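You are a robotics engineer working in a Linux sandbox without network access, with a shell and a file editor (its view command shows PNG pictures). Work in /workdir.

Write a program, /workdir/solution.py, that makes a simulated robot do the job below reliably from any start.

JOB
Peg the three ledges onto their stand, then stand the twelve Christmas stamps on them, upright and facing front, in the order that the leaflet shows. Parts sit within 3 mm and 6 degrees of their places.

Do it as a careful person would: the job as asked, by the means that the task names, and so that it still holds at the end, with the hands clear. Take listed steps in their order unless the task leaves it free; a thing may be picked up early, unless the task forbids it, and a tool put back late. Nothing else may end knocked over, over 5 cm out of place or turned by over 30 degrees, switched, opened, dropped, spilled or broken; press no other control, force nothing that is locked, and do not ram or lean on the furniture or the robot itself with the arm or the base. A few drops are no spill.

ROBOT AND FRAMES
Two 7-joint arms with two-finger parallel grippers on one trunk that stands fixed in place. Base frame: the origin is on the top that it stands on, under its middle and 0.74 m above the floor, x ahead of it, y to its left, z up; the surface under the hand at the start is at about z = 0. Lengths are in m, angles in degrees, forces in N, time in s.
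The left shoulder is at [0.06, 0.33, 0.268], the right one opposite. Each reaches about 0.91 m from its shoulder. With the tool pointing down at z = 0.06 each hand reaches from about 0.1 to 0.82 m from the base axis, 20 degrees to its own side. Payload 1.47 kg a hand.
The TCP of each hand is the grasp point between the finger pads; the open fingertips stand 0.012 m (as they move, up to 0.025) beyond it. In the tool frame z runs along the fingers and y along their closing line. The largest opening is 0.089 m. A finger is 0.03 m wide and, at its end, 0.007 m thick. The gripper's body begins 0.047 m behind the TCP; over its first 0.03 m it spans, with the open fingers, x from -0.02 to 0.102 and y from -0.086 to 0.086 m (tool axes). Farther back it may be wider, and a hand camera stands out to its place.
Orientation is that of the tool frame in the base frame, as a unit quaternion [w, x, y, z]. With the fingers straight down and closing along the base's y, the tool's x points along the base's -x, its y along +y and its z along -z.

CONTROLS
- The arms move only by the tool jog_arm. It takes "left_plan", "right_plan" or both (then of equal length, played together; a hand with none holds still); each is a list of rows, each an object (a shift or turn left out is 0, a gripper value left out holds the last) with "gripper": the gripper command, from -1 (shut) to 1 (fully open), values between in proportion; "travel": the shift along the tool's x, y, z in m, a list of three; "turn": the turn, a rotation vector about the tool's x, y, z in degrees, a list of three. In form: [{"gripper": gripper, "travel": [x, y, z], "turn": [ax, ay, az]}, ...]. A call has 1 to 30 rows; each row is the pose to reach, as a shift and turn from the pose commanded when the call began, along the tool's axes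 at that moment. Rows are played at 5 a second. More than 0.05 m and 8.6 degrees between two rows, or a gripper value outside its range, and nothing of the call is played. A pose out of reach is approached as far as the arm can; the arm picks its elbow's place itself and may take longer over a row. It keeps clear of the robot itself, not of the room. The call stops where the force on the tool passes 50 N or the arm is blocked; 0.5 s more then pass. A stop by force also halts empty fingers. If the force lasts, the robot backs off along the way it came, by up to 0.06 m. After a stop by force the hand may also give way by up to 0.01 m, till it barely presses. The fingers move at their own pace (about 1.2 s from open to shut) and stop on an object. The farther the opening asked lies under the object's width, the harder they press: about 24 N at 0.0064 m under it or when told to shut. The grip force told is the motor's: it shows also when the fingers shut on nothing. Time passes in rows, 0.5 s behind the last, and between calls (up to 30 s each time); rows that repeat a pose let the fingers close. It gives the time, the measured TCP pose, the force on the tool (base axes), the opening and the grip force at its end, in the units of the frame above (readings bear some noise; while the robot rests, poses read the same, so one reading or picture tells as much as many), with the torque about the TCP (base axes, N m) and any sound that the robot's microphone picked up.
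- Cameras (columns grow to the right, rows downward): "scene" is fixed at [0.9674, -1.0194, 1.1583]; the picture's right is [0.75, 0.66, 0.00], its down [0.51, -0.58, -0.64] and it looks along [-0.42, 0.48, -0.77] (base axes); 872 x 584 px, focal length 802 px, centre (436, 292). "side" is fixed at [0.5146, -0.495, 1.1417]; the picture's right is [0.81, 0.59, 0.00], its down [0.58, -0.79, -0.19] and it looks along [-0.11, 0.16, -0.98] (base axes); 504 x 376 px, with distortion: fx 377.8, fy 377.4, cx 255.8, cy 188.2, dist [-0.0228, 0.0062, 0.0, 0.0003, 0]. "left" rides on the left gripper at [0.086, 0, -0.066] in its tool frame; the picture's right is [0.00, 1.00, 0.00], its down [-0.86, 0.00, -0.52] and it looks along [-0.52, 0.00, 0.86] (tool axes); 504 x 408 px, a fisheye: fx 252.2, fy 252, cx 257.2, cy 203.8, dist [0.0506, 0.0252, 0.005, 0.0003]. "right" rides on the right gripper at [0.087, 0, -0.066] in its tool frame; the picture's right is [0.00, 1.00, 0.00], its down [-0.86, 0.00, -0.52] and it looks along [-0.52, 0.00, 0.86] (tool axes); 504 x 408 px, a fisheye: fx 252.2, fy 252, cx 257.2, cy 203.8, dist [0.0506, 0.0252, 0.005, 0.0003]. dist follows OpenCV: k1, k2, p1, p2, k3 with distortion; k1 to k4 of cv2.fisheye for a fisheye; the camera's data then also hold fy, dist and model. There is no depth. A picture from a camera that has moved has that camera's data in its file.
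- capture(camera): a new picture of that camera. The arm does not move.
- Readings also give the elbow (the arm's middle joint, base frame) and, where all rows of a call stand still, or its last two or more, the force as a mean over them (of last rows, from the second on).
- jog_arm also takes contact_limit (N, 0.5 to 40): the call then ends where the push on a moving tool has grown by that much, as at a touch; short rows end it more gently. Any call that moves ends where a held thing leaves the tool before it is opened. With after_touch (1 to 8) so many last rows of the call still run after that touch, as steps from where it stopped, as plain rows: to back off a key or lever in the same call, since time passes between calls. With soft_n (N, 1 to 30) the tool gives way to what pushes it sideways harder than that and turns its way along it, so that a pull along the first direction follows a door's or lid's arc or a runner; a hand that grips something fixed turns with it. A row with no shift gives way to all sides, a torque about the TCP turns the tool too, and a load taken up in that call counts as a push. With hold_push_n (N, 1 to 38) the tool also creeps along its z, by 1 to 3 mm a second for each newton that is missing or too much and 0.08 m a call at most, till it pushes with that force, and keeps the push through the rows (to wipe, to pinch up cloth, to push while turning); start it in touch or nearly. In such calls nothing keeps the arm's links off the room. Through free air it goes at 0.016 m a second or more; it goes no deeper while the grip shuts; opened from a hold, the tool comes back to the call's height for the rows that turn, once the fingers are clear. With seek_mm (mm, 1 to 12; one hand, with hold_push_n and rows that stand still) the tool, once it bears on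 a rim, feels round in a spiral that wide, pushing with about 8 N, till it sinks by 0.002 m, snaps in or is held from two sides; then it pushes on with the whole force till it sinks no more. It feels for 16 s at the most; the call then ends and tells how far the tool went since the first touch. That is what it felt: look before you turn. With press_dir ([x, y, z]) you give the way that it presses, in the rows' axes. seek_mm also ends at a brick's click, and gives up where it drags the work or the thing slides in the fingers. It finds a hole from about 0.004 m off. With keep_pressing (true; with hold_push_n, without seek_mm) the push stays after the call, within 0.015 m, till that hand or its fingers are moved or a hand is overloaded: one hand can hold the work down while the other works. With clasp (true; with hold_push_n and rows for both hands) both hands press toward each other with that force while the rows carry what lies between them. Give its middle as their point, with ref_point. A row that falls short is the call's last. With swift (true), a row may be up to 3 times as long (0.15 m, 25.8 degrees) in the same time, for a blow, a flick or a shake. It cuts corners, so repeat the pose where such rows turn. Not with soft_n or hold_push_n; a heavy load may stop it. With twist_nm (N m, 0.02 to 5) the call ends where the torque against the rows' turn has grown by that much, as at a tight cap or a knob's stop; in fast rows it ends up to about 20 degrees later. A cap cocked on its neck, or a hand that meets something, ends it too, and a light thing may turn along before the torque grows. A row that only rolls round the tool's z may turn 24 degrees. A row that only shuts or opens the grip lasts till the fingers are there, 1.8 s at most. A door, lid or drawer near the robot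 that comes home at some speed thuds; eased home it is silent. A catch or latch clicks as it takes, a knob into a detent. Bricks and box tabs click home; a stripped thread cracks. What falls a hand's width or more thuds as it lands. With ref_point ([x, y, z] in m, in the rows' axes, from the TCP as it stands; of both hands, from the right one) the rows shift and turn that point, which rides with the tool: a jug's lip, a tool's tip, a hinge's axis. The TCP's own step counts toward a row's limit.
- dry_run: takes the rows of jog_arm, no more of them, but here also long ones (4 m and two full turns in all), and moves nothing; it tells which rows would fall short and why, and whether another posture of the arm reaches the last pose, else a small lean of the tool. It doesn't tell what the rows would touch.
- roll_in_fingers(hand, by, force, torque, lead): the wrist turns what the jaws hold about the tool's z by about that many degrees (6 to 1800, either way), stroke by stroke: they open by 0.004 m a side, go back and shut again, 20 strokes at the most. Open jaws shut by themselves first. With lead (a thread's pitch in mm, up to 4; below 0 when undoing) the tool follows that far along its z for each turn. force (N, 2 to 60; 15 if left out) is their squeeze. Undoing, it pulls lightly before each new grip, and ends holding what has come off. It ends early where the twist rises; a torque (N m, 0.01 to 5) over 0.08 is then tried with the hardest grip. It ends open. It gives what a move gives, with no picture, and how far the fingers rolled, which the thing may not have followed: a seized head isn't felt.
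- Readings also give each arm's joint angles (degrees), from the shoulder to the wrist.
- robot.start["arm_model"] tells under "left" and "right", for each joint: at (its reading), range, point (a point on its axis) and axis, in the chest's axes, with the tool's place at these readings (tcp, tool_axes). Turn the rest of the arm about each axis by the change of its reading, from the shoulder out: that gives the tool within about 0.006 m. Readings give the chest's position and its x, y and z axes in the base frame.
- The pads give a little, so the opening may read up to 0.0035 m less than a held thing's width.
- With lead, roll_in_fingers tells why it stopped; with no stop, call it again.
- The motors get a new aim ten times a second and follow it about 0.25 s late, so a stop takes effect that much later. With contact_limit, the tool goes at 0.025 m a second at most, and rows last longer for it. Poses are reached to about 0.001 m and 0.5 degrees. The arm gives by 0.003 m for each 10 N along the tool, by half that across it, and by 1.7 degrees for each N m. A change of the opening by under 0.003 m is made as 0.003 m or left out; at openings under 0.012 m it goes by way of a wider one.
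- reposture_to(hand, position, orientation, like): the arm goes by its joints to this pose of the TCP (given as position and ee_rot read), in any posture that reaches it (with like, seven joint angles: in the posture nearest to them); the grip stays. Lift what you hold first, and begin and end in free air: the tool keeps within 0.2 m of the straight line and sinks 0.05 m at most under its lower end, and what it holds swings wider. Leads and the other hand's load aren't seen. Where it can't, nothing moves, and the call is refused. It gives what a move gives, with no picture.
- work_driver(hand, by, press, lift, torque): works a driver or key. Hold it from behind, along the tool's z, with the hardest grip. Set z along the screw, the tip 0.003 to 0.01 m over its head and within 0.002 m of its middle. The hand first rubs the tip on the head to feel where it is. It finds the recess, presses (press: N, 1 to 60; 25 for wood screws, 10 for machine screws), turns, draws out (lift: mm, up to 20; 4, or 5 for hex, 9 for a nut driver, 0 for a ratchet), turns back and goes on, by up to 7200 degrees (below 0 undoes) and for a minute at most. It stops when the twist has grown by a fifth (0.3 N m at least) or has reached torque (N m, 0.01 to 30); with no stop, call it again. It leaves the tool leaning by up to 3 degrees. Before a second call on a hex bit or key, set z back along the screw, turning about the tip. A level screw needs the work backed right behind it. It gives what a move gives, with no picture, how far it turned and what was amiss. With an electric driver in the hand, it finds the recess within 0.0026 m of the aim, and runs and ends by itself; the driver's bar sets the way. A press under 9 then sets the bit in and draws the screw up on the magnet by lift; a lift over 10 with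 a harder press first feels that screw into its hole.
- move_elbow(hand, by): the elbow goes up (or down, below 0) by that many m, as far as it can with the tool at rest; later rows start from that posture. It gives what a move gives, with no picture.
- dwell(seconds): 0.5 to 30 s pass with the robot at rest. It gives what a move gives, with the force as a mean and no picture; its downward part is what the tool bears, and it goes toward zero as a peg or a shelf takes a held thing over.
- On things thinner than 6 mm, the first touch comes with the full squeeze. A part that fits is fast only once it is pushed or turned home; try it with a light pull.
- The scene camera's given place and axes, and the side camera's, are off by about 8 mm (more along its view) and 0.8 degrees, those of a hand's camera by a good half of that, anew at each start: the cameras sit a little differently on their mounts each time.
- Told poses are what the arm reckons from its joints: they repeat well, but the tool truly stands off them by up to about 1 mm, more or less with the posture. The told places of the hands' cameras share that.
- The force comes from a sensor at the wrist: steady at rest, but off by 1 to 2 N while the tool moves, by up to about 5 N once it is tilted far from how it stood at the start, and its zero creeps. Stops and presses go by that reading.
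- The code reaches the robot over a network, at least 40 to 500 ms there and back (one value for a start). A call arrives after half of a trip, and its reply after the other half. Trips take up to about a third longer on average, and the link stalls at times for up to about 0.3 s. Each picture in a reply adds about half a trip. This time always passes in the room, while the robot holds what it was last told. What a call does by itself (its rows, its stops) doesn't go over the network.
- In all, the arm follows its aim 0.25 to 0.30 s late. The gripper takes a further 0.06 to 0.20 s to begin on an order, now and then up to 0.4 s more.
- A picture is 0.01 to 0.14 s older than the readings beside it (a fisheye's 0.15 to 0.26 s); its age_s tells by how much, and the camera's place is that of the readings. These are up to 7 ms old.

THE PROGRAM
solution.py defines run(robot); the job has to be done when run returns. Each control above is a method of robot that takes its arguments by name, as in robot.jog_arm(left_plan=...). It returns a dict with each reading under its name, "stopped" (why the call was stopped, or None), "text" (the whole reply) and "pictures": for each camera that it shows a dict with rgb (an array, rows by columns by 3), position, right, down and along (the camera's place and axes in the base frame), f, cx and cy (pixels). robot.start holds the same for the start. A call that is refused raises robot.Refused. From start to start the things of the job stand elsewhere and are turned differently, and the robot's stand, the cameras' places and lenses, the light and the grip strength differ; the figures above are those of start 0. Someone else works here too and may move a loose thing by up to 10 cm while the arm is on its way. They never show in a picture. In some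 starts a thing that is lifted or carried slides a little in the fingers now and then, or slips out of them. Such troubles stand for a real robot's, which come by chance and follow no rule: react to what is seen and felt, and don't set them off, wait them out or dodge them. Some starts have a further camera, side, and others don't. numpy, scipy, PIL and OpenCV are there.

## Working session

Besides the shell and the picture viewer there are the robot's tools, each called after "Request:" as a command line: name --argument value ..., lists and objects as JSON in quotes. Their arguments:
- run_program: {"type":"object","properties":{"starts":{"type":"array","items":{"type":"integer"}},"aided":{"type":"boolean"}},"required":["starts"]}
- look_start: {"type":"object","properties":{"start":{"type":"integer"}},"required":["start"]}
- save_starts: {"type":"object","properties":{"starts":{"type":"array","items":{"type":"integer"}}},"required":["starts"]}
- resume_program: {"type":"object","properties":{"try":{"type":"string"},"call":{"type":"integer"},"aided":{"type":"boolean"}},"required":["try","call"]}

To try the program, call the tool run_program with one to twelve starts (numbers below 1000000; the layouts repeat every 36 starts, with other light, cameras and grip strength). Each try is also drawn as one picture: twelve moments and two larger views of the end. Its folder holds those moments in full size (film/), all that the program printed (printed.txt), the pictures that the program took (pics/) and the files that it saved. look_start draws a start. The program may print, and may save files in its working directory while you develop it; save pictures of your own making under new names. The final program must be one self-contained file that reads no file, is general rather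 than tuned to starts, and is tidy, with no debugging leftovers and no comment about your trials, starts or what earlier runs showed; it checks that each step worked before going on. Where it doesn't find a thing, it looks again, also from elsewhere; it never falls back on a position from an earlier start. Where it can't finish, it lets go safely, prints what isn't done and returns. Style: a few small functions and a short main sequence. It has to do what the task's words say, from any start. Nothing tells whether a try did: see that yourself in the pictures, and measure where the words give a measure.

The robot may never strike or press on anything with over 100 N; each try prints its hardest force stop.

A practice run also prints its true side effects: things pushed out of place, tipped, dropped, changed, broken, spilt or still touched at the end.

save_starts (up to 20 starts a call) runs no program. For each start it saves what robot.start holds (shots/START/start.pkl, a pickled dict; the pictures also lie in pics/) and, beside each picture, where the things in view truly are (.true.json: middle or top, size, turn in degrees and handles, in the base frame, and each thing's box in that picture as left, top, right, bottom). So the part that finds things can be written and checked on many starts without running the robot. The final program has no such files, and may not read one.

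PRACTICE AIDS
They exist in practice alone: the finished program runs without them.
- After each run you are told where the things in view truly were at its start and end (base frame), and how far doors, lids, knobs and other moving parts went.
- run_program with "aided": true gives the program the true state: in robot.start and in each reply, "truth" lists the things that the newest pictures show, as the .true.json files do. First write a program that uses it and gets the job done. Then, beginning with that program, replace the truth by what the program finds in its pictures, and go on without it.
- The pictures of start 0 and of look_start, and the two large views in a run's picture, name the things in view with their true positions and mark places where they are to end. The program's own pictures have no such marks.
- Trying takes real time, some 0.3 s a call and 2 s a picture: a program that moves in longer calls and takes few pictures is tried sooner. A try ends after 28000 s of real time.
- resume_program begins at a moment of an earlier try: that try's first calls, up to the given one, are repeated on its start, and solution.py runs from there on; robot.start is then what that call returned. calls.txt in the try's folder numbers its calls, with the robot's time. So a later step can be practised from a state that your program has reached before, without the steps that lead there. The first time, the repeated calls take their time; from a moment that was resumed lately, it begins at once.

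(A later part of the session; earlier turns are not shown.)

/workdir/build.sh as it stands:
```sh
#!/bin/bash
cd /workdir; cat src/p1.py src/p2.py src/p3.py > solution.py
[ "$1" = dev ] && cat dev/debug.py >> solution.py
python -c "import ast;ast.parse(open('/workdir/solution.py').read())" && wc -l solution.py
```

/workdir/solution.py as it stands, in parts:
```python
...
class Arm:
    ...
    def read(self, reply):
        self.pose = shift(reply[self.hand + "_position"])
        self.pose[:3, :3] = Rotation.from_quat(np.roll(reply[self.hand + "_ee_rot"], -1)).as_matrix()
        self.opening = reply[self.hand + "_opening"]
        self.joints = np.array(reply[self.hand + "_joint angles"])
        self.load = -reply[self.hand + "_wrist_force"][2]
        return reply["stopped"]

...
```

```bash
cd /workdir && ./build.sh && diff solution.py tmp/solution_033.py; wc -l solution.py; python -c "import ast;ast.parse(open('solution.py').read())"
```

```text
1069 solution.py
346,347c346,347
<     """Marks amid what shows of the pegs, in the rows that are known to be bare (False) or to bear a ledge (True)."""
<     return [((STEPS[row][0], y, STEPS[row][1] + (0.011 if state else 0.0075)), SPOT)
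---
>     """The marks of the pegs in the rows that are known to be bare (False) or to bear a ledge (True)."""
>     return [((STEPS[row][0], y, STEPS[row][1] + (PEG_TIP if state else 0.0075)), SPOT)
1069 solution.py
```

Request:
run_program --starts '[84,85,86,87,88,89,90,91,92,93,94,95]'

```text
start 84: the program ran to its end; ended at 873 s after 464 calls; force stops 0; side effects: none; picture: runs/034_start84/film.png
truly, at the start (base frame, m): ledge stand middle [0.277, -0.315, 0.07], turned 90.0 degrees; stamp ledge middle [0.538, -0.319, 0.015], turned 90.0 degrees; stamp ledge middle [0.472, -0.315, 0.015], turned 90.0 degrees; stamp ledge middle [0.406, -0.311, 0.015], turned 90.0 degrees; sled stamp middle [0.313, -0.577, 0.023], turned 84.0 degrees; robin stamp middle [0.487, 0.033, 0.023], turned 91.0 degrees; drum stamp middle [0.4, -0.577, 0.023], turned 91.0 degrees; bow stamp middle [0.487, -0.663, 0.023], turned 96.0 degrees; cocoa stamp middle [0.4, -0.663, 0.023], turned 91.0 degrees; wool hat stamp middle [0.313, 0.033, 0.023], turned 92.0 degrees; pudding stamp middle [0.487, -0.577, 0.023], turned 96.0 degrees; skate stamp middle [0.487, -0.053, 0.023], turned 95.0 degrees; snowman stamp middle [0.4, 0.033, 0.023], turned 84.0 degrees; candy cane stamp middle [0.4, -0.053, 0.023], turned 96.0 degrees; cottage stamp middle [0.313, -0.663, 0.023], turned 91.0 degrees; lantern stamp middle [0.313, -0.053, 0.023], turned 90.0 degrees
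truly, at the end (base frame, m): ledge stand middle [0.277, -0.315, 0.07], turned 90.0 degrees; stamp ledge middle [0.224, -0.316, 0.125], turned 90.0 degrees; stamp ledge middle [0.279, -0.316, 0.08], turned 90.0 degrees; stamp ledge middle [0.332, -0.315, 0.035], turned 90.0 degrees; sled stamp middle [0.334, -0.422, 0.058], turned 90.0 degrees; robin stamp middle [0.334, -0.351, 0.06], turned 90.0 degrees; drum stamp middle [0.334, -0.28, 0.059], turned 90.0 degrees; bow stamp middle [0.334, -0.209, 0.06], turned 90.0 degrees; cocoa stamp middle [0.28, -0.421, 0.107], turned 90.0 degrees; wool hat stamp middle [0.279, -0.351, 0.107], turned 90.0 degrees; pudding stamp middle [0.28, -0.28, 0.106], turned 90.0 degrees; skate stamp middle [0.28, -0.209, 0.108], turned 90.0 degrees; snowman stamp middle [0.225, -0.422, 0.156], turned 90.0 degrees; candy cane stamp middle [0.226, -0.351, 0.155], turned 90.0 degrees; cottage stamp middle [0.226, -0.279, 0.154], turned 90.0 degrees; lantern stamp middle [0.226, -0.209, 0.156], turned 90.0 degrees
stand_stamp stamp 1 of row 1: it has moved

start 85: the program ran to its end; ended at 762 s after 456 calls; force stops 0; side effects: none; picture: runs/034_start85/film.png
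truly, at the start (base frame, m): ledge stand middle [0.331, -0.287, 0.07], turned 90.0 degrees; stamp ledge middle [0.592, -0.291, 0.015], turned 90.0 degrees; stamp ledge middle [0.526, -0.287, 0.015], turned 90.0 degrees; stamp ledge middle [0.46, -0.283, 0.015], turned 90.0 degrees; sled stamp middle [0.367, -0.549, 0.023], turned 85.0 degrees; robin stamp middle [0.54, 0.061, 0.023], turned 91.0 degrees; drum stamp middle [0.454, -0.549, 0.023], turned 91.0 degrees; bow stamp middle [0.542, -0.635, 0.023], turned 96.0 degrees; cocoa stamp middle [0.455, -0.635, 0.023], turned 91.0 degrees; wool hat stamp middle [0.366, 0.061, 0.023], turned 92.0 degrees; pudding stamp middle [0.541, -0.549, 0.023], turned 96.0 degrees; skate stamp middle [0.54, -0.025, 0.023], turned 95.0 degrees; snowman stamp middle [0.453, 0.061, 0.023], turned 84.0 degrees; candy cane stamp middle [0.453, -0.025, 0.023], turned 96.0 degrees; cottage stamp middle [0.368, -0.635, 0.023], turned 92.0 degrees; lantern stamp middle [0.366, -0.025, 0.023], turned 90.0 degrees
truly, at the end (base frame, m): ledge stand middle [0.331, -0.287, 0.07], turned 90.0 degrees; stamp ledge middle [0.278, -0.287, 0.125], turned 90.0 degrees; stamp ledge middle [0.332, -0.288, 0.08], turned 90.0 degrees; stamp ledge middle [0.386, -0.287, 0.035], turned 90.0 degrees; sled stamp middle [0.387, -0.393, 0.058], turned 90.0 degrees; robin stamp middle [0.388, -0.322, 0.06], turned 90.0 degrees; drum stamp middle [0.387, -0.251, 0.059], turned 90.0 degrees; bow stamp middle [0.386, -0.18, 0.06], turned 90.0 degrees; cocoa stamp middle [0.333, -0.393, 0.107], turned 90.0 degrees; wool hat stamp middle [0.332, -0.323, 0.107], turned 90.0 degrees; pudding stamp middle [0.333, -0.251, 0.106], turned 90.0 degrees; skate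 stamp middle [0.333, -0.181, 0.108], turned 90.0 degrees; snowman stamp middle [0.279, -0.394, 0.156], turned 90.0 degrees; candy cane stamp middle [0.279, -0.323, 0.155], turned 90.0 degrees; cottage stamp middle [0.28, -0.251, 0.154], turned 90.0 degrees; lantern stamp middle [0.279, -0.181, 0.156], turned 90.0 degrees
stand_stamp stamp 4 of row 3: stopped in row 12 (right hand): the held thing left the tool; the commanded pose is now the measured one

start 86: the program ran to its end; ended at 841 s after 449 calls; force stops 0; side effects: none; picture: runs/034_start86/film.png
truly, at the start (base frame, m): ledge stand middle [0.277, -0.315, 0.07], turned 90.0 degrees; stamp ledge middle [0.538, -0.319, 0.015], turned 90.0 degrees; stamp ledge middle [0.472, -0.315, 0.015], turned 90.0 degrees; stamp ledge middle [0.406, -0.311, 0.015], turned 90.0 degrees; sled stamp middle [0.313, -0.577, 0.023], turned 84.0 degrees; robin stamp middle [0.487, 0.033, 0.023], turned 91.0 degrees; drum stamp middle [0.4, -0.577, 0.023], turned 91.0 degrees; bow stamp middle [0.487, -0.663, 0.023], turned 96.0 degrees; cocoa stamp middle [0.4, -0.663, 0.023], turned 91.0 degrees; wool hat stamp middle [0.313, 0.033, 0.023], turned 92.0 degrees; pudding stamp middle [0.487, -0.577, 0.023], turned 96.0 degrees; skate stamp middle [0.487, -0.053, 0.023], turned 95.0 degrees; snowman stamp middle [0.4, 0.033, 0.023], turned 84.0 degrees; candy cane stamp middle [0.4, -0.053, 0.023], turned 96.0 degrees; cottage stamp middle [0.313, -0.663, 0.023], turned 91.0 degrees; lantern stamp middle [0.313, -0.053, 0.023], turned 90.0 degrees
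truly, at the end (base frame, m): ledge stand middle [0.277, -0.315, 0.07], turned 90.0 degrees; stamp ledge middle [0.224, -0.315, 0.125], turned 90.0 degrees; stamp ledge middle [0.278, -0.315, 0.08], turned 90.0 degrees; stamp ledge middle [0.332, -0.315, 0.035], turned 90.0 degrees; sled stamp middle [0.333, -0.422, 0.058], turned 90.0 degrees; robin stamp middle [0.334, -0.351, 0.06], turned 90.0 degrees; drum stamp middle [0.333, -0.28, 0.059], turned 90.0 degrees; bow stamp middle [0.332, -0.208, 0.06], turned 90.0 degrees; cocoa stamp middle [0.279, -0.421, 0.107], turned 90.0 degrees; wool hat stamp middle [0.279, -0.351, 0.107], turned 90.0 degrees; pudding stamp middle [0.278, -0.28, 0.106], turned 90.0 degrees; skate stamp middle [0.279, -0.209, 0.108], turned 90.0 degrees; snowman stamp middle [0.225, -0.422, 0.156], turned 90.0 degrees; candy cane stamp middle [0.225, -0.35, 0.155], turned 90.0 degrees; cottage stamp middle [0.225, -0.279, 0.154], turned 90.0 degrees; lantern stamp middle [0.225, -0.208, 0.156], turned 90.0 degrees
stand_stamp stamp 2 of row 1: stopped in row 4 (right hand): the held thing left the tool; the commanded pose is now the measured one

start 87: the program ran to its end; ended at 824 s after 444 calls; force stops 0; side effects: none; picture: runs/034_start87/film.png
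truly, at the start (base frame, m): ledge stand middle [0.287, -0.337, 0.07], turned 90.0 degrees; stamp ledge middle [0.548, -0.341, 0.015], turned 90.0 degrees; stamp ledge middle [0.482, -0.337, 0.015], turned 90.0 degrees; stamp ledge middle [0.416, -0.333, 0.015], turned 90.0 degrees; sled stamp middle [0.322, -0.599, 0.023], turned 84.0 degrees; robin stamp middle [0.497, 0.011, 0.023], turned 91.0 degrees; drum stamp middle [0.409, -0.599, 0.023], turned 91.0 degrees; bow stamp middle [0.496, -0.685, 0.023], turned 96.0 degrees; cocoa stamp middle [0.409, -0.685, 0.023], turned 91.0 degrees; wool hat stamp middle [0.323, 0.011, 0.023], turned 92.0 degrees; pudding stamp middle [0.496, -0.599, 0.023], turned 96.0 degrees; skate stamp middle [0.497, -0.075, 0.023], turned 94.0 degrees; snowman stamp middle [0.41, 0.011, 0.023], turned 84.0 degrees; candy cane stamp middle [0.41, -0.075, 0.023], turned 96.0 degrees; cottage stamp middle [0.322, -0.685, 0.023], turned 91.0 degrees; lantern stamp middle [0.323, -0.075, 0.023], turned 90.0 degrees
truly, at the end (base frame, m): ledge stand middle [0.287, -0.337, 0.07], turned 90.0 degrees; stamp ledge middle [0.234, -0.336, 0.125], turned 90.0 degrees; stamp ledge middle [0.288, -0.337, 0.08], turned 90.0 degrees; stamp ledge middle [0.342, -0.337, 0.035], turned 90.0 degrees; sled stamp middle [0.341, -0.443, 0.058], turned 90.0 degrees; robin stamp middle [0.342, -0.371, 0.06], turned 90.0 degrees; drum stamp middle [0.342, -0.3, 0.059], turned 90.0 degrees; bow stamp middle [0.342, -0.23, 0.06], turned 90.0 degrees; cocoa stamp middle [0.288, -0.443, 0.107], turned 90.0 degrees; wool hat stamp middle [0.288, -0.372, 0.107], turned 90.0 degrees; pudding stamp middle [0.288, -0.301, 0.106], turned 90.0 degrees; skate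 stamp middle [0.288, -0.23, 0.108], turned 90.0 degrees; snowman stamp middle [0.234, -0.442, 0.156], turned 90.0 degrees; candy cane stamp middle [0.234, -0.372, 0.155], turned 90.0 degrees; cottage stamp middle [0.234, -0.301, 0.154], turned 90.0 degrees; lantern stamp middle [0.234, -0.23, 0.156], turned 90.0 degrees
stand_stamp stamp 2 of row 1: it has moved

start 88: the program ran to its end; ended at 982 s after 509 calls; force stops 0; side effects: none; picture: runs/034_start88/film.png
truly, at the start (base frame, m): ledge stand middle [0.327, -0.265, 0.07], turned 90.0 degrees; stamp ledge middle [0.588, -0.269, 0.015], turned 90.0 degrees; stamp ledge middle [0.522, -0.265, 0.015], turned 90.0 degrees; stamp ledge middle [0.456, -0.261, 0.015], turned 90.0 degrees; sled stamp middle [0.363, -0.527, 0.023], turned 84.0 degrees; robin stamp middle [0.537, 0.083, 0.023], turned 91.0 degrees; drum stamp middle [0.45, -0.527, 0.023], turned 91.0 degrees; bow stamp middle [0.537, -0.613, 0.023], turned 96.0 degrees; cocoa stamp middle [0.45, -0.613, 0.023], turned 91.0 degrees; wool hat stamp middle [0.363, 0.083, 0.023], turned 92.0 degrees; pudding stamp middle [0.537, -0.527, 0.023], turned 96.0 degrees; skate stamp middle [0.537, -0.003, 0.023], turned 95.0 degrees; snowman stamp middle [0.45, 0.083, 0.023], turned 84.0 degrees; candy cane stamp middle [0.45, -0.003, 0.023], turned 96.0 degrees; cottage stamp middle [0.363, -0.613, 0.023], turned 91.0 degrees; lantern stamp middle [0.363, -0.003, 0.023], turned 90.0 degrees
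truly, at the end (base frame, m): ledge stand middle [0.327, -0.265, 0.07], turned 90.0 degrees; stamp ledge middle [0.274, -0.265, 0.125], turned 90.0 degrees; stamp ledge middle [0.328, -0.265, 0.08], turned 90.0 degrees; stamp ledge middle [0.382, -0.265, 0.035], turned 90.0 degrees; sled stamp middle [0.382, -0.371, 0.058], turned 90.0 degrees; robin stamp middle [0.382, -0.3, 0.06], turned 90.0 degrees; drum stamp middle [0.383, -0.229, 0.059], turned 90.0 degrees; bow stamp middle [0.382, -0.157, 0.06], turned 90.0 degrees; cocoa stamp middle [0.329, -0.371, 0.107], turned 90.0 degrees; wool hat stamp middle [0.328, -0.3, 0.107], turned 90.0 degrees; pudding stamp middle [0.329, -0.229, 0.106], turned 90.0 degrees; skate stamp middle [0.328, -0.158, 0.108], turned 90.0 degrees; snowman stamp middle [0.274, -0.371, 0.156], turned 90.0 degrees; candy cane stamp middle [0.274, -0.3, 0.155], turned 90.0 degrees; cottage stamp middle [0.274, -0.229, 0.154], turned 90.0 degrees; lantern stamp middle [0.275, -0.158, 0.156], turned 90.0 degrees
stand_stamp stamp 1 of row 1: stopped in row 12 (right hand): the held thing left the tool; the commanded pose is now the measured one
stand_stamp stamp 3 of row 1: it has moved

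start 89: the program ran to its end; ended at 690 s after 412 calls; force stops 0; side effects: none; picture: runs/034_start89/film.png
truly, at the start (base frame, m): ledge stand middle [0.277, -0.315, 0.07], turned 90.0 degrees; stamp ledge middle [0.538, -0.319, 0.015], turned 90.0 degrees; stamp ledge middle [0.472, -0.315, 0.015], turned 90.0 degrees; stamp ledge middle [0.406, -0.311, 0.015], turned 90.0 degrees; sled stamp middle [0.313, -0.577, 0.023], turned 84.0 degrees; robin stamp middle [0.487, 0.033, 0.023], turned 91.0 degrees; drum stamp middle [0.4, -0.577, 0.023], turned 91.0 degrees; bow stamp middle [0.487, -0.663, 0.023], turned 96.0 degrees; cocoa stamp middle [0.4, -0.663, 0.023], turned 91.0 degrees; wool hat stamp middle [0.313, 0.033, 0.023], turned 92.0 degrees; pudding stamp middle [0.487, -0.577, 0.023], turned 96.0 degrees; skate stamp middle [0.487, -0.053, 0.023], turned 95.0 degrees; snowman stamp middle [0.4, 0.033, 0.023], turned 84.0 degrees; candy cane stamp middle [0.4, -0.053, 0.023], turned 96.0 degrees; cottage stamp middle [0.313, -0.663, 0.023], turned 91.0 degrees; lantern stamp middle [0.313, -0.053, 0.023], turned 90.0 degrees
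truly, at the end (base frame, m): ledge stand middle [0.277, -0.315, 0.07], turned 90.0 degrees; stamp ledge middle [0.224, -0.315, 0.125], turned 90.0 degrees; stamp ledge middle [0.277, -0.316, 0.08], turned 90.0 degrees; stamp ledge middle [0.332, -0.316, 0.035], turned 90.0 degrees; sled stamp middle [0.332, -0.422, 0.058], turned 90.0 degrees; robin stamp middle [0.333, -0.352, 0.06], turned 90.0 degrees; drum stamp middle [0.333, -0.28, 0.059], turned 90.0 degrees; bow stamp middle [0.334, -0.209, 0.06], turned 90.0 degrees; cocoa stamp middle [0.279, -0.422, 0.107], turned 90.0 degrees; wool hat stamp middle [0.279, -0.351, 0.107], turned 90.0 degrees; pudding stamp middle [0.28, -0.28, 0.106], turned 90.0 degrees; skate stamp middle [0.278, -0.209, 0.108], turned 90.0 degrees; snowman stamp middle [0.224, -0.421, 0.156], turned 90.0 degrees; candy cane stamp middle [0.225, -0.351, 0.155], turned 90.0 degrees; cottage stamp middle [0.226, -0.279, 0.154], turned 90.0 degrees; lantern stamp middle [0.225, -0.209, 0.156], turned 90.0 degrees

start 90: the program ran to its end; ended at 792 s after 436 calls; force stops 0; side effects: none; picture: runs/034_start90/film.png
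truly, at the start (base frame, m): ledge stand middle [0.277, -0.315, 0.07], turned 90.0 degrees; stamp ledge middle [0.538, -0.319, 0.015], turned 90.0 degrees; stamp ledge middle [0.472, -0.315, 0.015], turned 90.0 degrees; stamp ledge middle [0.406, -0.311, 0.015], turned 90.0 degrees; sled stamp middle [0.313, -0.577, 0.023], turned 84.0 degrees; robin stamp middle [0.487, 0.033, 0.023], turned 91.0 degrees; drum stamp middle [0.4, -0.577, 0.023], turned 91.0 degrees; bow stamp middle [0.487, -0.663, 0.023], turned 96.0 degrees; cocoa stamp middle [0.4, -0.663, 0.023], turned 91.0 degrees; wool hat stamp middle [0.313, 0.033, 0.023], turned 92.0 degrees; pudding stamp middle [0.487, -0.577, 0.023], turned 96.0 degrees; skate stamp middle [0.487, -0.053, 0.023], turned 95.0 degrees; snowman stamp middle [0.4, 0.033, 0.023], turned 84.0 degrees; candy cane stamp middle [0.4, -0.053, 0.023], turned 96.0 degrees; cottage stamp middle [0.313, -0.663, 0.023], turned 91.0 degrees; lantern stamp middle [0.313, -0.053, 0.023], turned 90.0 degrees
truly, at the end (base frame, m): ledge stand middle [0.277, -0.315, 0.07], turned 90.0 degrees; stamp ledge middle [0.224, -0.314, 0.125], turned 90.0 degrees; stamp ledge middle [0.278, -0.314, 0.08], turned 90.0 degrees; stamp ledge middle [0.332, -0.315, 0.035], turned 90.0 degrees; sled stamp middle [0.332, -0.421, 0.058], turned 90.0 degrees; robin stamp middle [0.332, -0.35, 0.06], turned 90.0 degrees; drum stamp middle [0.332, -0.279, 0.059], turned 90.0 degrees; bow stamp middle [0.332, -0.208, 0.06], turned 90.0 degrees; cocoa stamp middle [0.278, -0.421, 0.107], turned 90.0 degrees; wool hat stamp middle [0.278, -0.35, 0.107], turned 90.0 degrees; pudding stamp middle [0.278, -0.279, 0.106], turned 90.0 degrees; skate stamp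 middle [0.278, -0.207, 0.108], turned 90.0 degrees; snowman stamp middle [0.223, -0.421, 0.156], turned 90.0 degrees; candy cane stamp middle [0.224, -0.35, 0.155], turned 90.0 degrees; cottage stamp middle [0.224, -0.279, 0.154], turned 90.0 degrees; lantern stamp middle [0.224, -0.207, 0.156], turned 90.0 degrees
peg_ledge 0: the ledge has moved

start 91: the program ran to its end; ended at 786 s after 427 calls; force stops 0; side effects: none; picture: runs/034_start91/film.png
truly, at the start (base frame, m): ledge stand middle [0.277, -0.265, 0.07], turned 90.0 degrees; stamp ledge middle [0.538, -0.269, 0.015], turned 90.0 degrees; stamp ledge middle [0.472, -0.265, 0.015], turned 90.0 degrees; stamp ledge middle [0.406, -0.261, 0.015], turned 90.0 degrees; sled stamp middle [0.313, -0.527, 0.023], turned 84.0 degrees; robin stamp middle [0.487, 0.083, 0.023], turned 91.0 degrees; drum stamp middle [0.4, -0.527, 0.023], turned 91.0 degrees; bow stamp middle [0.487, -0.613, 0.023], turned 96.0 degrees; cocoa stamp middle [0.4, -0.613, 0.023], turned 91.0 degrees; wool hat stamp middle [0.313, 0.083, 0.023], turned 92.0 degrees; pudding stamp middle [0.487, -0.527, 0.023], turned 96.0 degrees; skate stamp middle [0.487, -0.003, 0.023], turned 95.0 degrees; snowman stamp middle [0.4, 0.083, 0.023], turned 84.0 degrees; candy cane stamp middle [0.4, -0.003, 0.023], turned 96.0 degrees; cottage stamp middle [0.313, -0.613, 0.023], turned 91.0 degrees; lantern stamp middle [0.313, -0.003, 0.023], turned 90.0 degrees
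truly, at the end (base frame, m): ledge stand middle [0.277, -0.265, 0.07], turned 90.0 degrees; stamp ledge middle [0.225, -0.266, 0.125], turned 90.0 degrees; stamp ledge middle [0.278, -0.265, 0.08], turned 90.0 degrees; stamp ledge middle [0.332, -0.266, 0.035], turned 90.0 degrees; sled stamp middle [0.333, -0.372, 0.058], turned 90.0 degrees; robin stamp middle [0.332, -0.301, 0.06], turned 90.0 degrees; drum stamp middle [0.333, -0.23, 0.059], turned 90.0 degrees; bow stamp middle [0.334, -0.159, 0.06], turned 90.0 degrees; cocoa stamp middle [0.278, -0.372, 0.107], turned 90.0 degrees; wool hat stamp middle [0.279, -0.3, 0.107], turned 90.0 degrees; pudding stamp middle [0.279, -0.23, 0.106], turned 90.0 degrees; skate stamp middle [0.279, -0.159, 0.108], turned 90.0 degrees; snowman stamp middle [0.224, -0.371, 0.156], turned 90.0 degrees; candy cane stamp middle [0.224, -0.3, 0.155], turned 90.0 degrees; cottage stamp middle [0.225, -0.23, 0.154], turned 90.0 degrees; lantern stamp middle [0.225, -0.159, 0.156], turned 90.0 degrees

start 92: the program ran to its end; ended at 969 s after 463 calls; force stops 0; side effects: none; picture: runs/034_start92/film.png
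truly, at the start (base frame, m): ledge stand middle [0.283, -0.295, 0.07], turned 90.0 degrees; stamp ledge middle [0.544, -0.298, 0.015], turned 90.0 degrees; stamp ledge middle [0.478, -0.295, 0.015], turned 90.0 degrees; stamp ledge middle [0.412, -0.291, 0.015], turned 90.0 degrees; sled stamp middle [0.321, -0.557, 0.023], turned 85.0 degrees; robin stamp middle [0.492, 0.053, 0.023], turned 91.0 degrees; drum stamp middle [0.408, -0.557, 0.023], turned 91.0 degrees; bow stamp middle [0.495, -0.643, 0.023], turned 96.0 degrees; cocoa stamp middle [0.408, -0.643, 0.023], turned 91.0 degrees; wool hat stamp middle [0.318, 0.053, 0.023], turned 92.0 degrees; pudding stamp middle [0.495, -0.557, 0.023], turned 96.0 degrees; skate stamp middle [0.492, -0.033, 0.023], turned 95.0 degrees; snowman stamp middle [0.405, 0.053, 0.023], turned 84.0 degrees; candy cane stamp middle [0.405, -0.033, 0.023], turned 96.0 degrees; cottage stamp middle [0.321, -0.643, 0.023], turned 92.0 degrees; lantern stamp middle [0.318, -0.033, 0.023], turned 90.0 degrees
truly, at the end (base frame, m): ledge stand middle [0.283, -0.296, 0.07], turned 90.0 degrees; stamp ledge middle [0.231, -0.297, 0.125], turned 90.0 degrees; stamp ledge middle [0.285, -0.296, 0.08], turned 90.0 degrees; stamp ledge middle [0.339, -0.296, 0.035], turned 90.0 degrees; sled stamp middle [0.34, -0.402, 0.058], turned 90.0 degrees; robin stamp middle [0.34, -0.331, 0.06], turned 90.0 degrees; drum stamp middle [0.339, -0.26, 0.059], turned 91.0 degrees; bow stamp middle [0.339, -0.19, 0.06], turned 91.0 degrees; cocoa stamp middle [0.286, -0.403, 0.107], turned 90.0 degrees; wool hat stamp middle [0.286, -0.332, 0.107], turned 91.0 degrees; pudding stamp middle [0.285, -0.261, 0.106], turned 90.0 degrees; skate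 stamp middle [0.285, -0.19, 0.108], turned 90.0 degrees; snowman stamp middle [0.232, -0.403, 0.156], turned 90.0 degrees; candy cane stamp middle [0.232, -0.332, 0.155], turned 90.0 degrees; cottage stamp middle [0.232, -0.261, 0.154], turned 90.0 degrees; lantern stamp middle [0.231, -0.191, 0.156], turned 91.0 degrees
stand_stamp stamp 1 of row 1: it has slid in the fingers

start 93: the program ran to its end; ended at 676 s after 406 calls; force stops 0; side effects: none; picture: runs/034_start93/film.png
truly, at the start (base frame, m): ledge stand middle [0.334, -0.32, 0.07], turned 90.0 degrees; stamp ledge middle [0.595, -0.325, 0.015], turned 90.0 degrees; stamp ledge middle [0.529, -0.32, 0.015], turned 90.0 degrees; stamp ledge middle [0.463, -0.316, 0.015], turned 90.0 degrees; sled stamp middle [0.37, -0.582, 0.023], turned 84.0 degrees; robin stamp middle [0.544, 0.028, 0.023], turned 91.0 degrees; drum stamp middle [0.457, -0.582, 0.023], turned 91.0 degrees; bow stamp middle [0.544, -0.668, 0.023], turned 96.0 degrees; cocoa stamp middle [0.457, -0.668, 0.023], turned 91.0 degrees; wool hat stamp middle [0.37, 0.028, 0.023], turned 92.0 degrees; pudding stamp middle [0.544, -0.582, 0.023], turned 96.0 degrees; skate stamp middle [0.544, -0.058, 0.023], turned 94.0 degrees; snowman stamp middle [0.457, 0.028, 0.023], turned 84.0 degrees; candy cane stamp middle [0.457, -0.058, 0.023], turned 96.0 degrees; cottage stamp middle [0.37, -0.668, 0.023], turned 91.0 degrees; lantern stamp middle [0.37, -0.058, 0.023], turned 90.0 degrees
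truly, at the end (base frame, m): ledge stand middle [0.334, -0.32, 0.07], turned 90.0 degrees; stamp ledge middle [0.281, -0.32, 0.125], turned 90.0 degrees; stamp ledge middle [0.335, -0.32, 0.08], turned 90.0 degrees; stamp ledge middle [0.389, -0.32, 0.035], turned 90.0 degrees; sled stamp middle [0.388, -0.427, 0.058], turned 90.0 degrees; robin stamp middle [0.388, -0.355, 0.06], turned 90.0 degrees; drum stamp middle [0.388, -0.285, 0.059], turned 90.0 degrees; bow stamp middle [0.388, -0.214, 0.06], turned 90.0 degrees; cocoa stamp middle [0.334, -0.426, 0.107], turned 90.0 degrees; wool hat stamp middle [0.335, -0.356, 0.107], turned 90.0 degrees; pudding stamp middle [0.334, -0.284, 0.106], turned 90.0 degrees; skate stamp middle [0.334, -0.213, 0.108], turned 90.0 degrees; snowman stamp middle [0.28, -0.426, 0.156], turned 90.0 degrees; candy cane stamp middle [0.28, -0.355, 0.155], turned 90.0 degrees; cottage stamp middle [0.28, -0.284, 0.154], turned 90.0 degrees; lantern stamp middle [0.28, -0.213, 0.156], turned 90.0 degrees

start 94: the program ran to its end; ended at 851 s after 489 calls; force stops 0; side effects: none; picture: runs/034_start94/film.png
truly, at the start (base frame, m): ledge stand middle [0.277, -0.265, 0.07], turned 90.0 degrees; stamp ledge middle [0.538, -0.269, 0.015], turned 90.0 degrees; stamp ledge middle [0.472, -0.265, 0.015], turned 90.0 degrees; stamp ledge middle [0.406, -0.261, 0.015], turned 90.0 degrees; sled stamp middle [0.313, -0.527, 0.023], turned 84.0 degrees; robin stamp middle [0.487, 0.083, 0.023], turned 91.0 degrees; drum stamp middle [0.4, -0.527, 0.023], turned 91.0 degrees; bow stamp middle [0.487, -0.613, 0.023], turned 96.0 degrees; cocoa stamp middle [0.4, -0.613, 0.023], turned 91.0 degrees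; wool hat stamp middle [0.313, 0.083, 0.023], turned 92.0 degrees; pudding stamp middle [0.487, -0.527, 0.023], turned 96.0 degrees; skate stamp middle [0.487, -0.003, 0.023], turned 95.0 degrees; snowman stamp middle [0.4, 0.083, 0.023], turned 84.0 degrees; candy cane stamp middle [0.4, -0.003, 0.023], turned 96.0 degrees; cottage stamp middle [0.313, -0.613, 0.023], turned 91.0 degrees; lantern stamp middle [0.313, -0.003, 0.023], turned 90.0 degrees
truly, at the end (base frame, m): ledge stand middle [0.277, -0.265, 0.07], turned 90.0 degrees; stamp ledge middle [0.224, -0.264, 0.125], turned 90.0 degrees; stamp ledge middle [0.278, -0.265, 0.08], turned 90.0 degrees; stamp ledge middle [0.332, -0.265, 0.035], turned 90.0 degrees; sled stamp middle [0.332, -0.371, 0.058], turned 90.0 degrees; robin stamp middle [0.332, -0.299, 0.06], turned 90.0 degrees; drum stamp middle [0.332, -0.228, 0.059], turned 90.0 degrees; bow stamp middle [0.332, -0.157, 0.06], turned 90.0 degrees; cocoa stamp middle [0.278, -0.371, 0.107], turned 90.0 degrees; wool hat stamp middle [0.278, -0.299, 0.107], turned 90.0 degrees; pudding stamp middle [0.278, -0.228, 0.106], turned 90.0 degrees; skate stamp middle [0.278, -0.157, 0.108], turned 90.0 degrees; snowman stamp middle [0.224, -0.37, 0.156], turned 90.0 degrees; candy cane stamp middle [0.224, -0.299, 0.155], turned 90.0 degrees; cottage stamp middle [0.224, -0.228, 0.154], turned 90.0 degrees; lantern stamp middle [0.224, -0.157, 0.156], turned 90.0 degrees
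peg_ledge 1: stopped in row 3 (right hand): the held thing left the tool; the commanded pose is now the measured one
stand_stamp stamp 2 of row 1: it has moved

start 95: the program ran to its end; ended at 833 s after 423 calls; force stops 0; side effects: none; picture: runs/034_start95/film.png
truly, at the start (base frame, m): ledge stand middle [0.277, -0.215, 0.07], turned 90.0 degrees; stamp ledge middle [0.538, -0.219, 0.015], turned 90.0 degrees; stamp ledge middle [0.472, -0.215, 0.015], turned 90.0 degrees; stamp ledge middle [0.406, -0.211, 0.015], turned 90.0 degrees; sled stamp middle [0.313, -0.477, 0.023], turned 84.0 degrees; robin stamp middle [0.487, 0.133, 0.023], turned 91.0 degrees; drum stamp middle [0.4, -0.477, 0.023], turned 91.0 degrees; bow stamp middle [0.487, -0.563, 0.023], turned 96.0 degrees; cocoa stamp middle [0.4, -0.563, 0.023], turned 91.0 degrees; wool hat stamp middle [0.313, 0.133, 0.023], turned 92.0 degrees; pudding stamp middle [0.487, -0.477, 0.023], turned 96.0 degrees; skate stamp middle [0.487, 0.047, 0.023], turned 95.0 degrees; snowman stamp middle [0.4, 0.133, 0.023], turned 84.0 degrees; candy cane stamp middle [0.4, 0.047, 0.023], turned 96.0 degrees; cottage stamp middle [0.313, -0.563, 0.023], turned 91.0 degrees; lantern stamp middle [0.313, 0.047, 0.023], turned 90.0 degrees
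truly, at the end (base frame, m): ledge stand middle [0.277, -0.215, 0.07], turned 90.0 degrees; stamp ledge middle [0.224, -0.214, 0.125], turned 90.0 degrees; stamp ledge middle [0.278, -0.214, 0.08], turned 90.0 degrees; stamp ledge middle [0.332, -0.215, 0.035], turned 90.0 degrees; sled stamp middle [0.332, -0.321, 0.058], turned 90.0 degrees; robin stamp middle [0.331, -0.25, 0.06], turned 90.0 degrees; drum stamp middle [0.331, -0.178, 0.059], turned 90.0 degrees; bow stamp middle [0.332, -0.108, 0.06], turned 90.0 degrees; cocoa stamp middle [0.277, -0.321, 0.107], turned 90.0 degrees; wool hat stamp middle [0.278, -0.249, 0.107], turned 89.0 degrees; pudding stamp middle [0.279, -0.178, 0.106], turned 89.0 degrees; skate stamp middle [0.278, -0.108, 0.108], turned 90.0 degrees; snowman stamp middle [0.224, -0.32, 0.156], turned 90.0 degrees; candy cane stamp middle [0.223, -0.249, 0.155], turned 90.0 degrees; cottage stamp middle [0.223, -0.178, 0.154], turned 90.0 degrees; lantern stamp middle [0.225, -0.106, 0.156], turned 90.0 degrees
```

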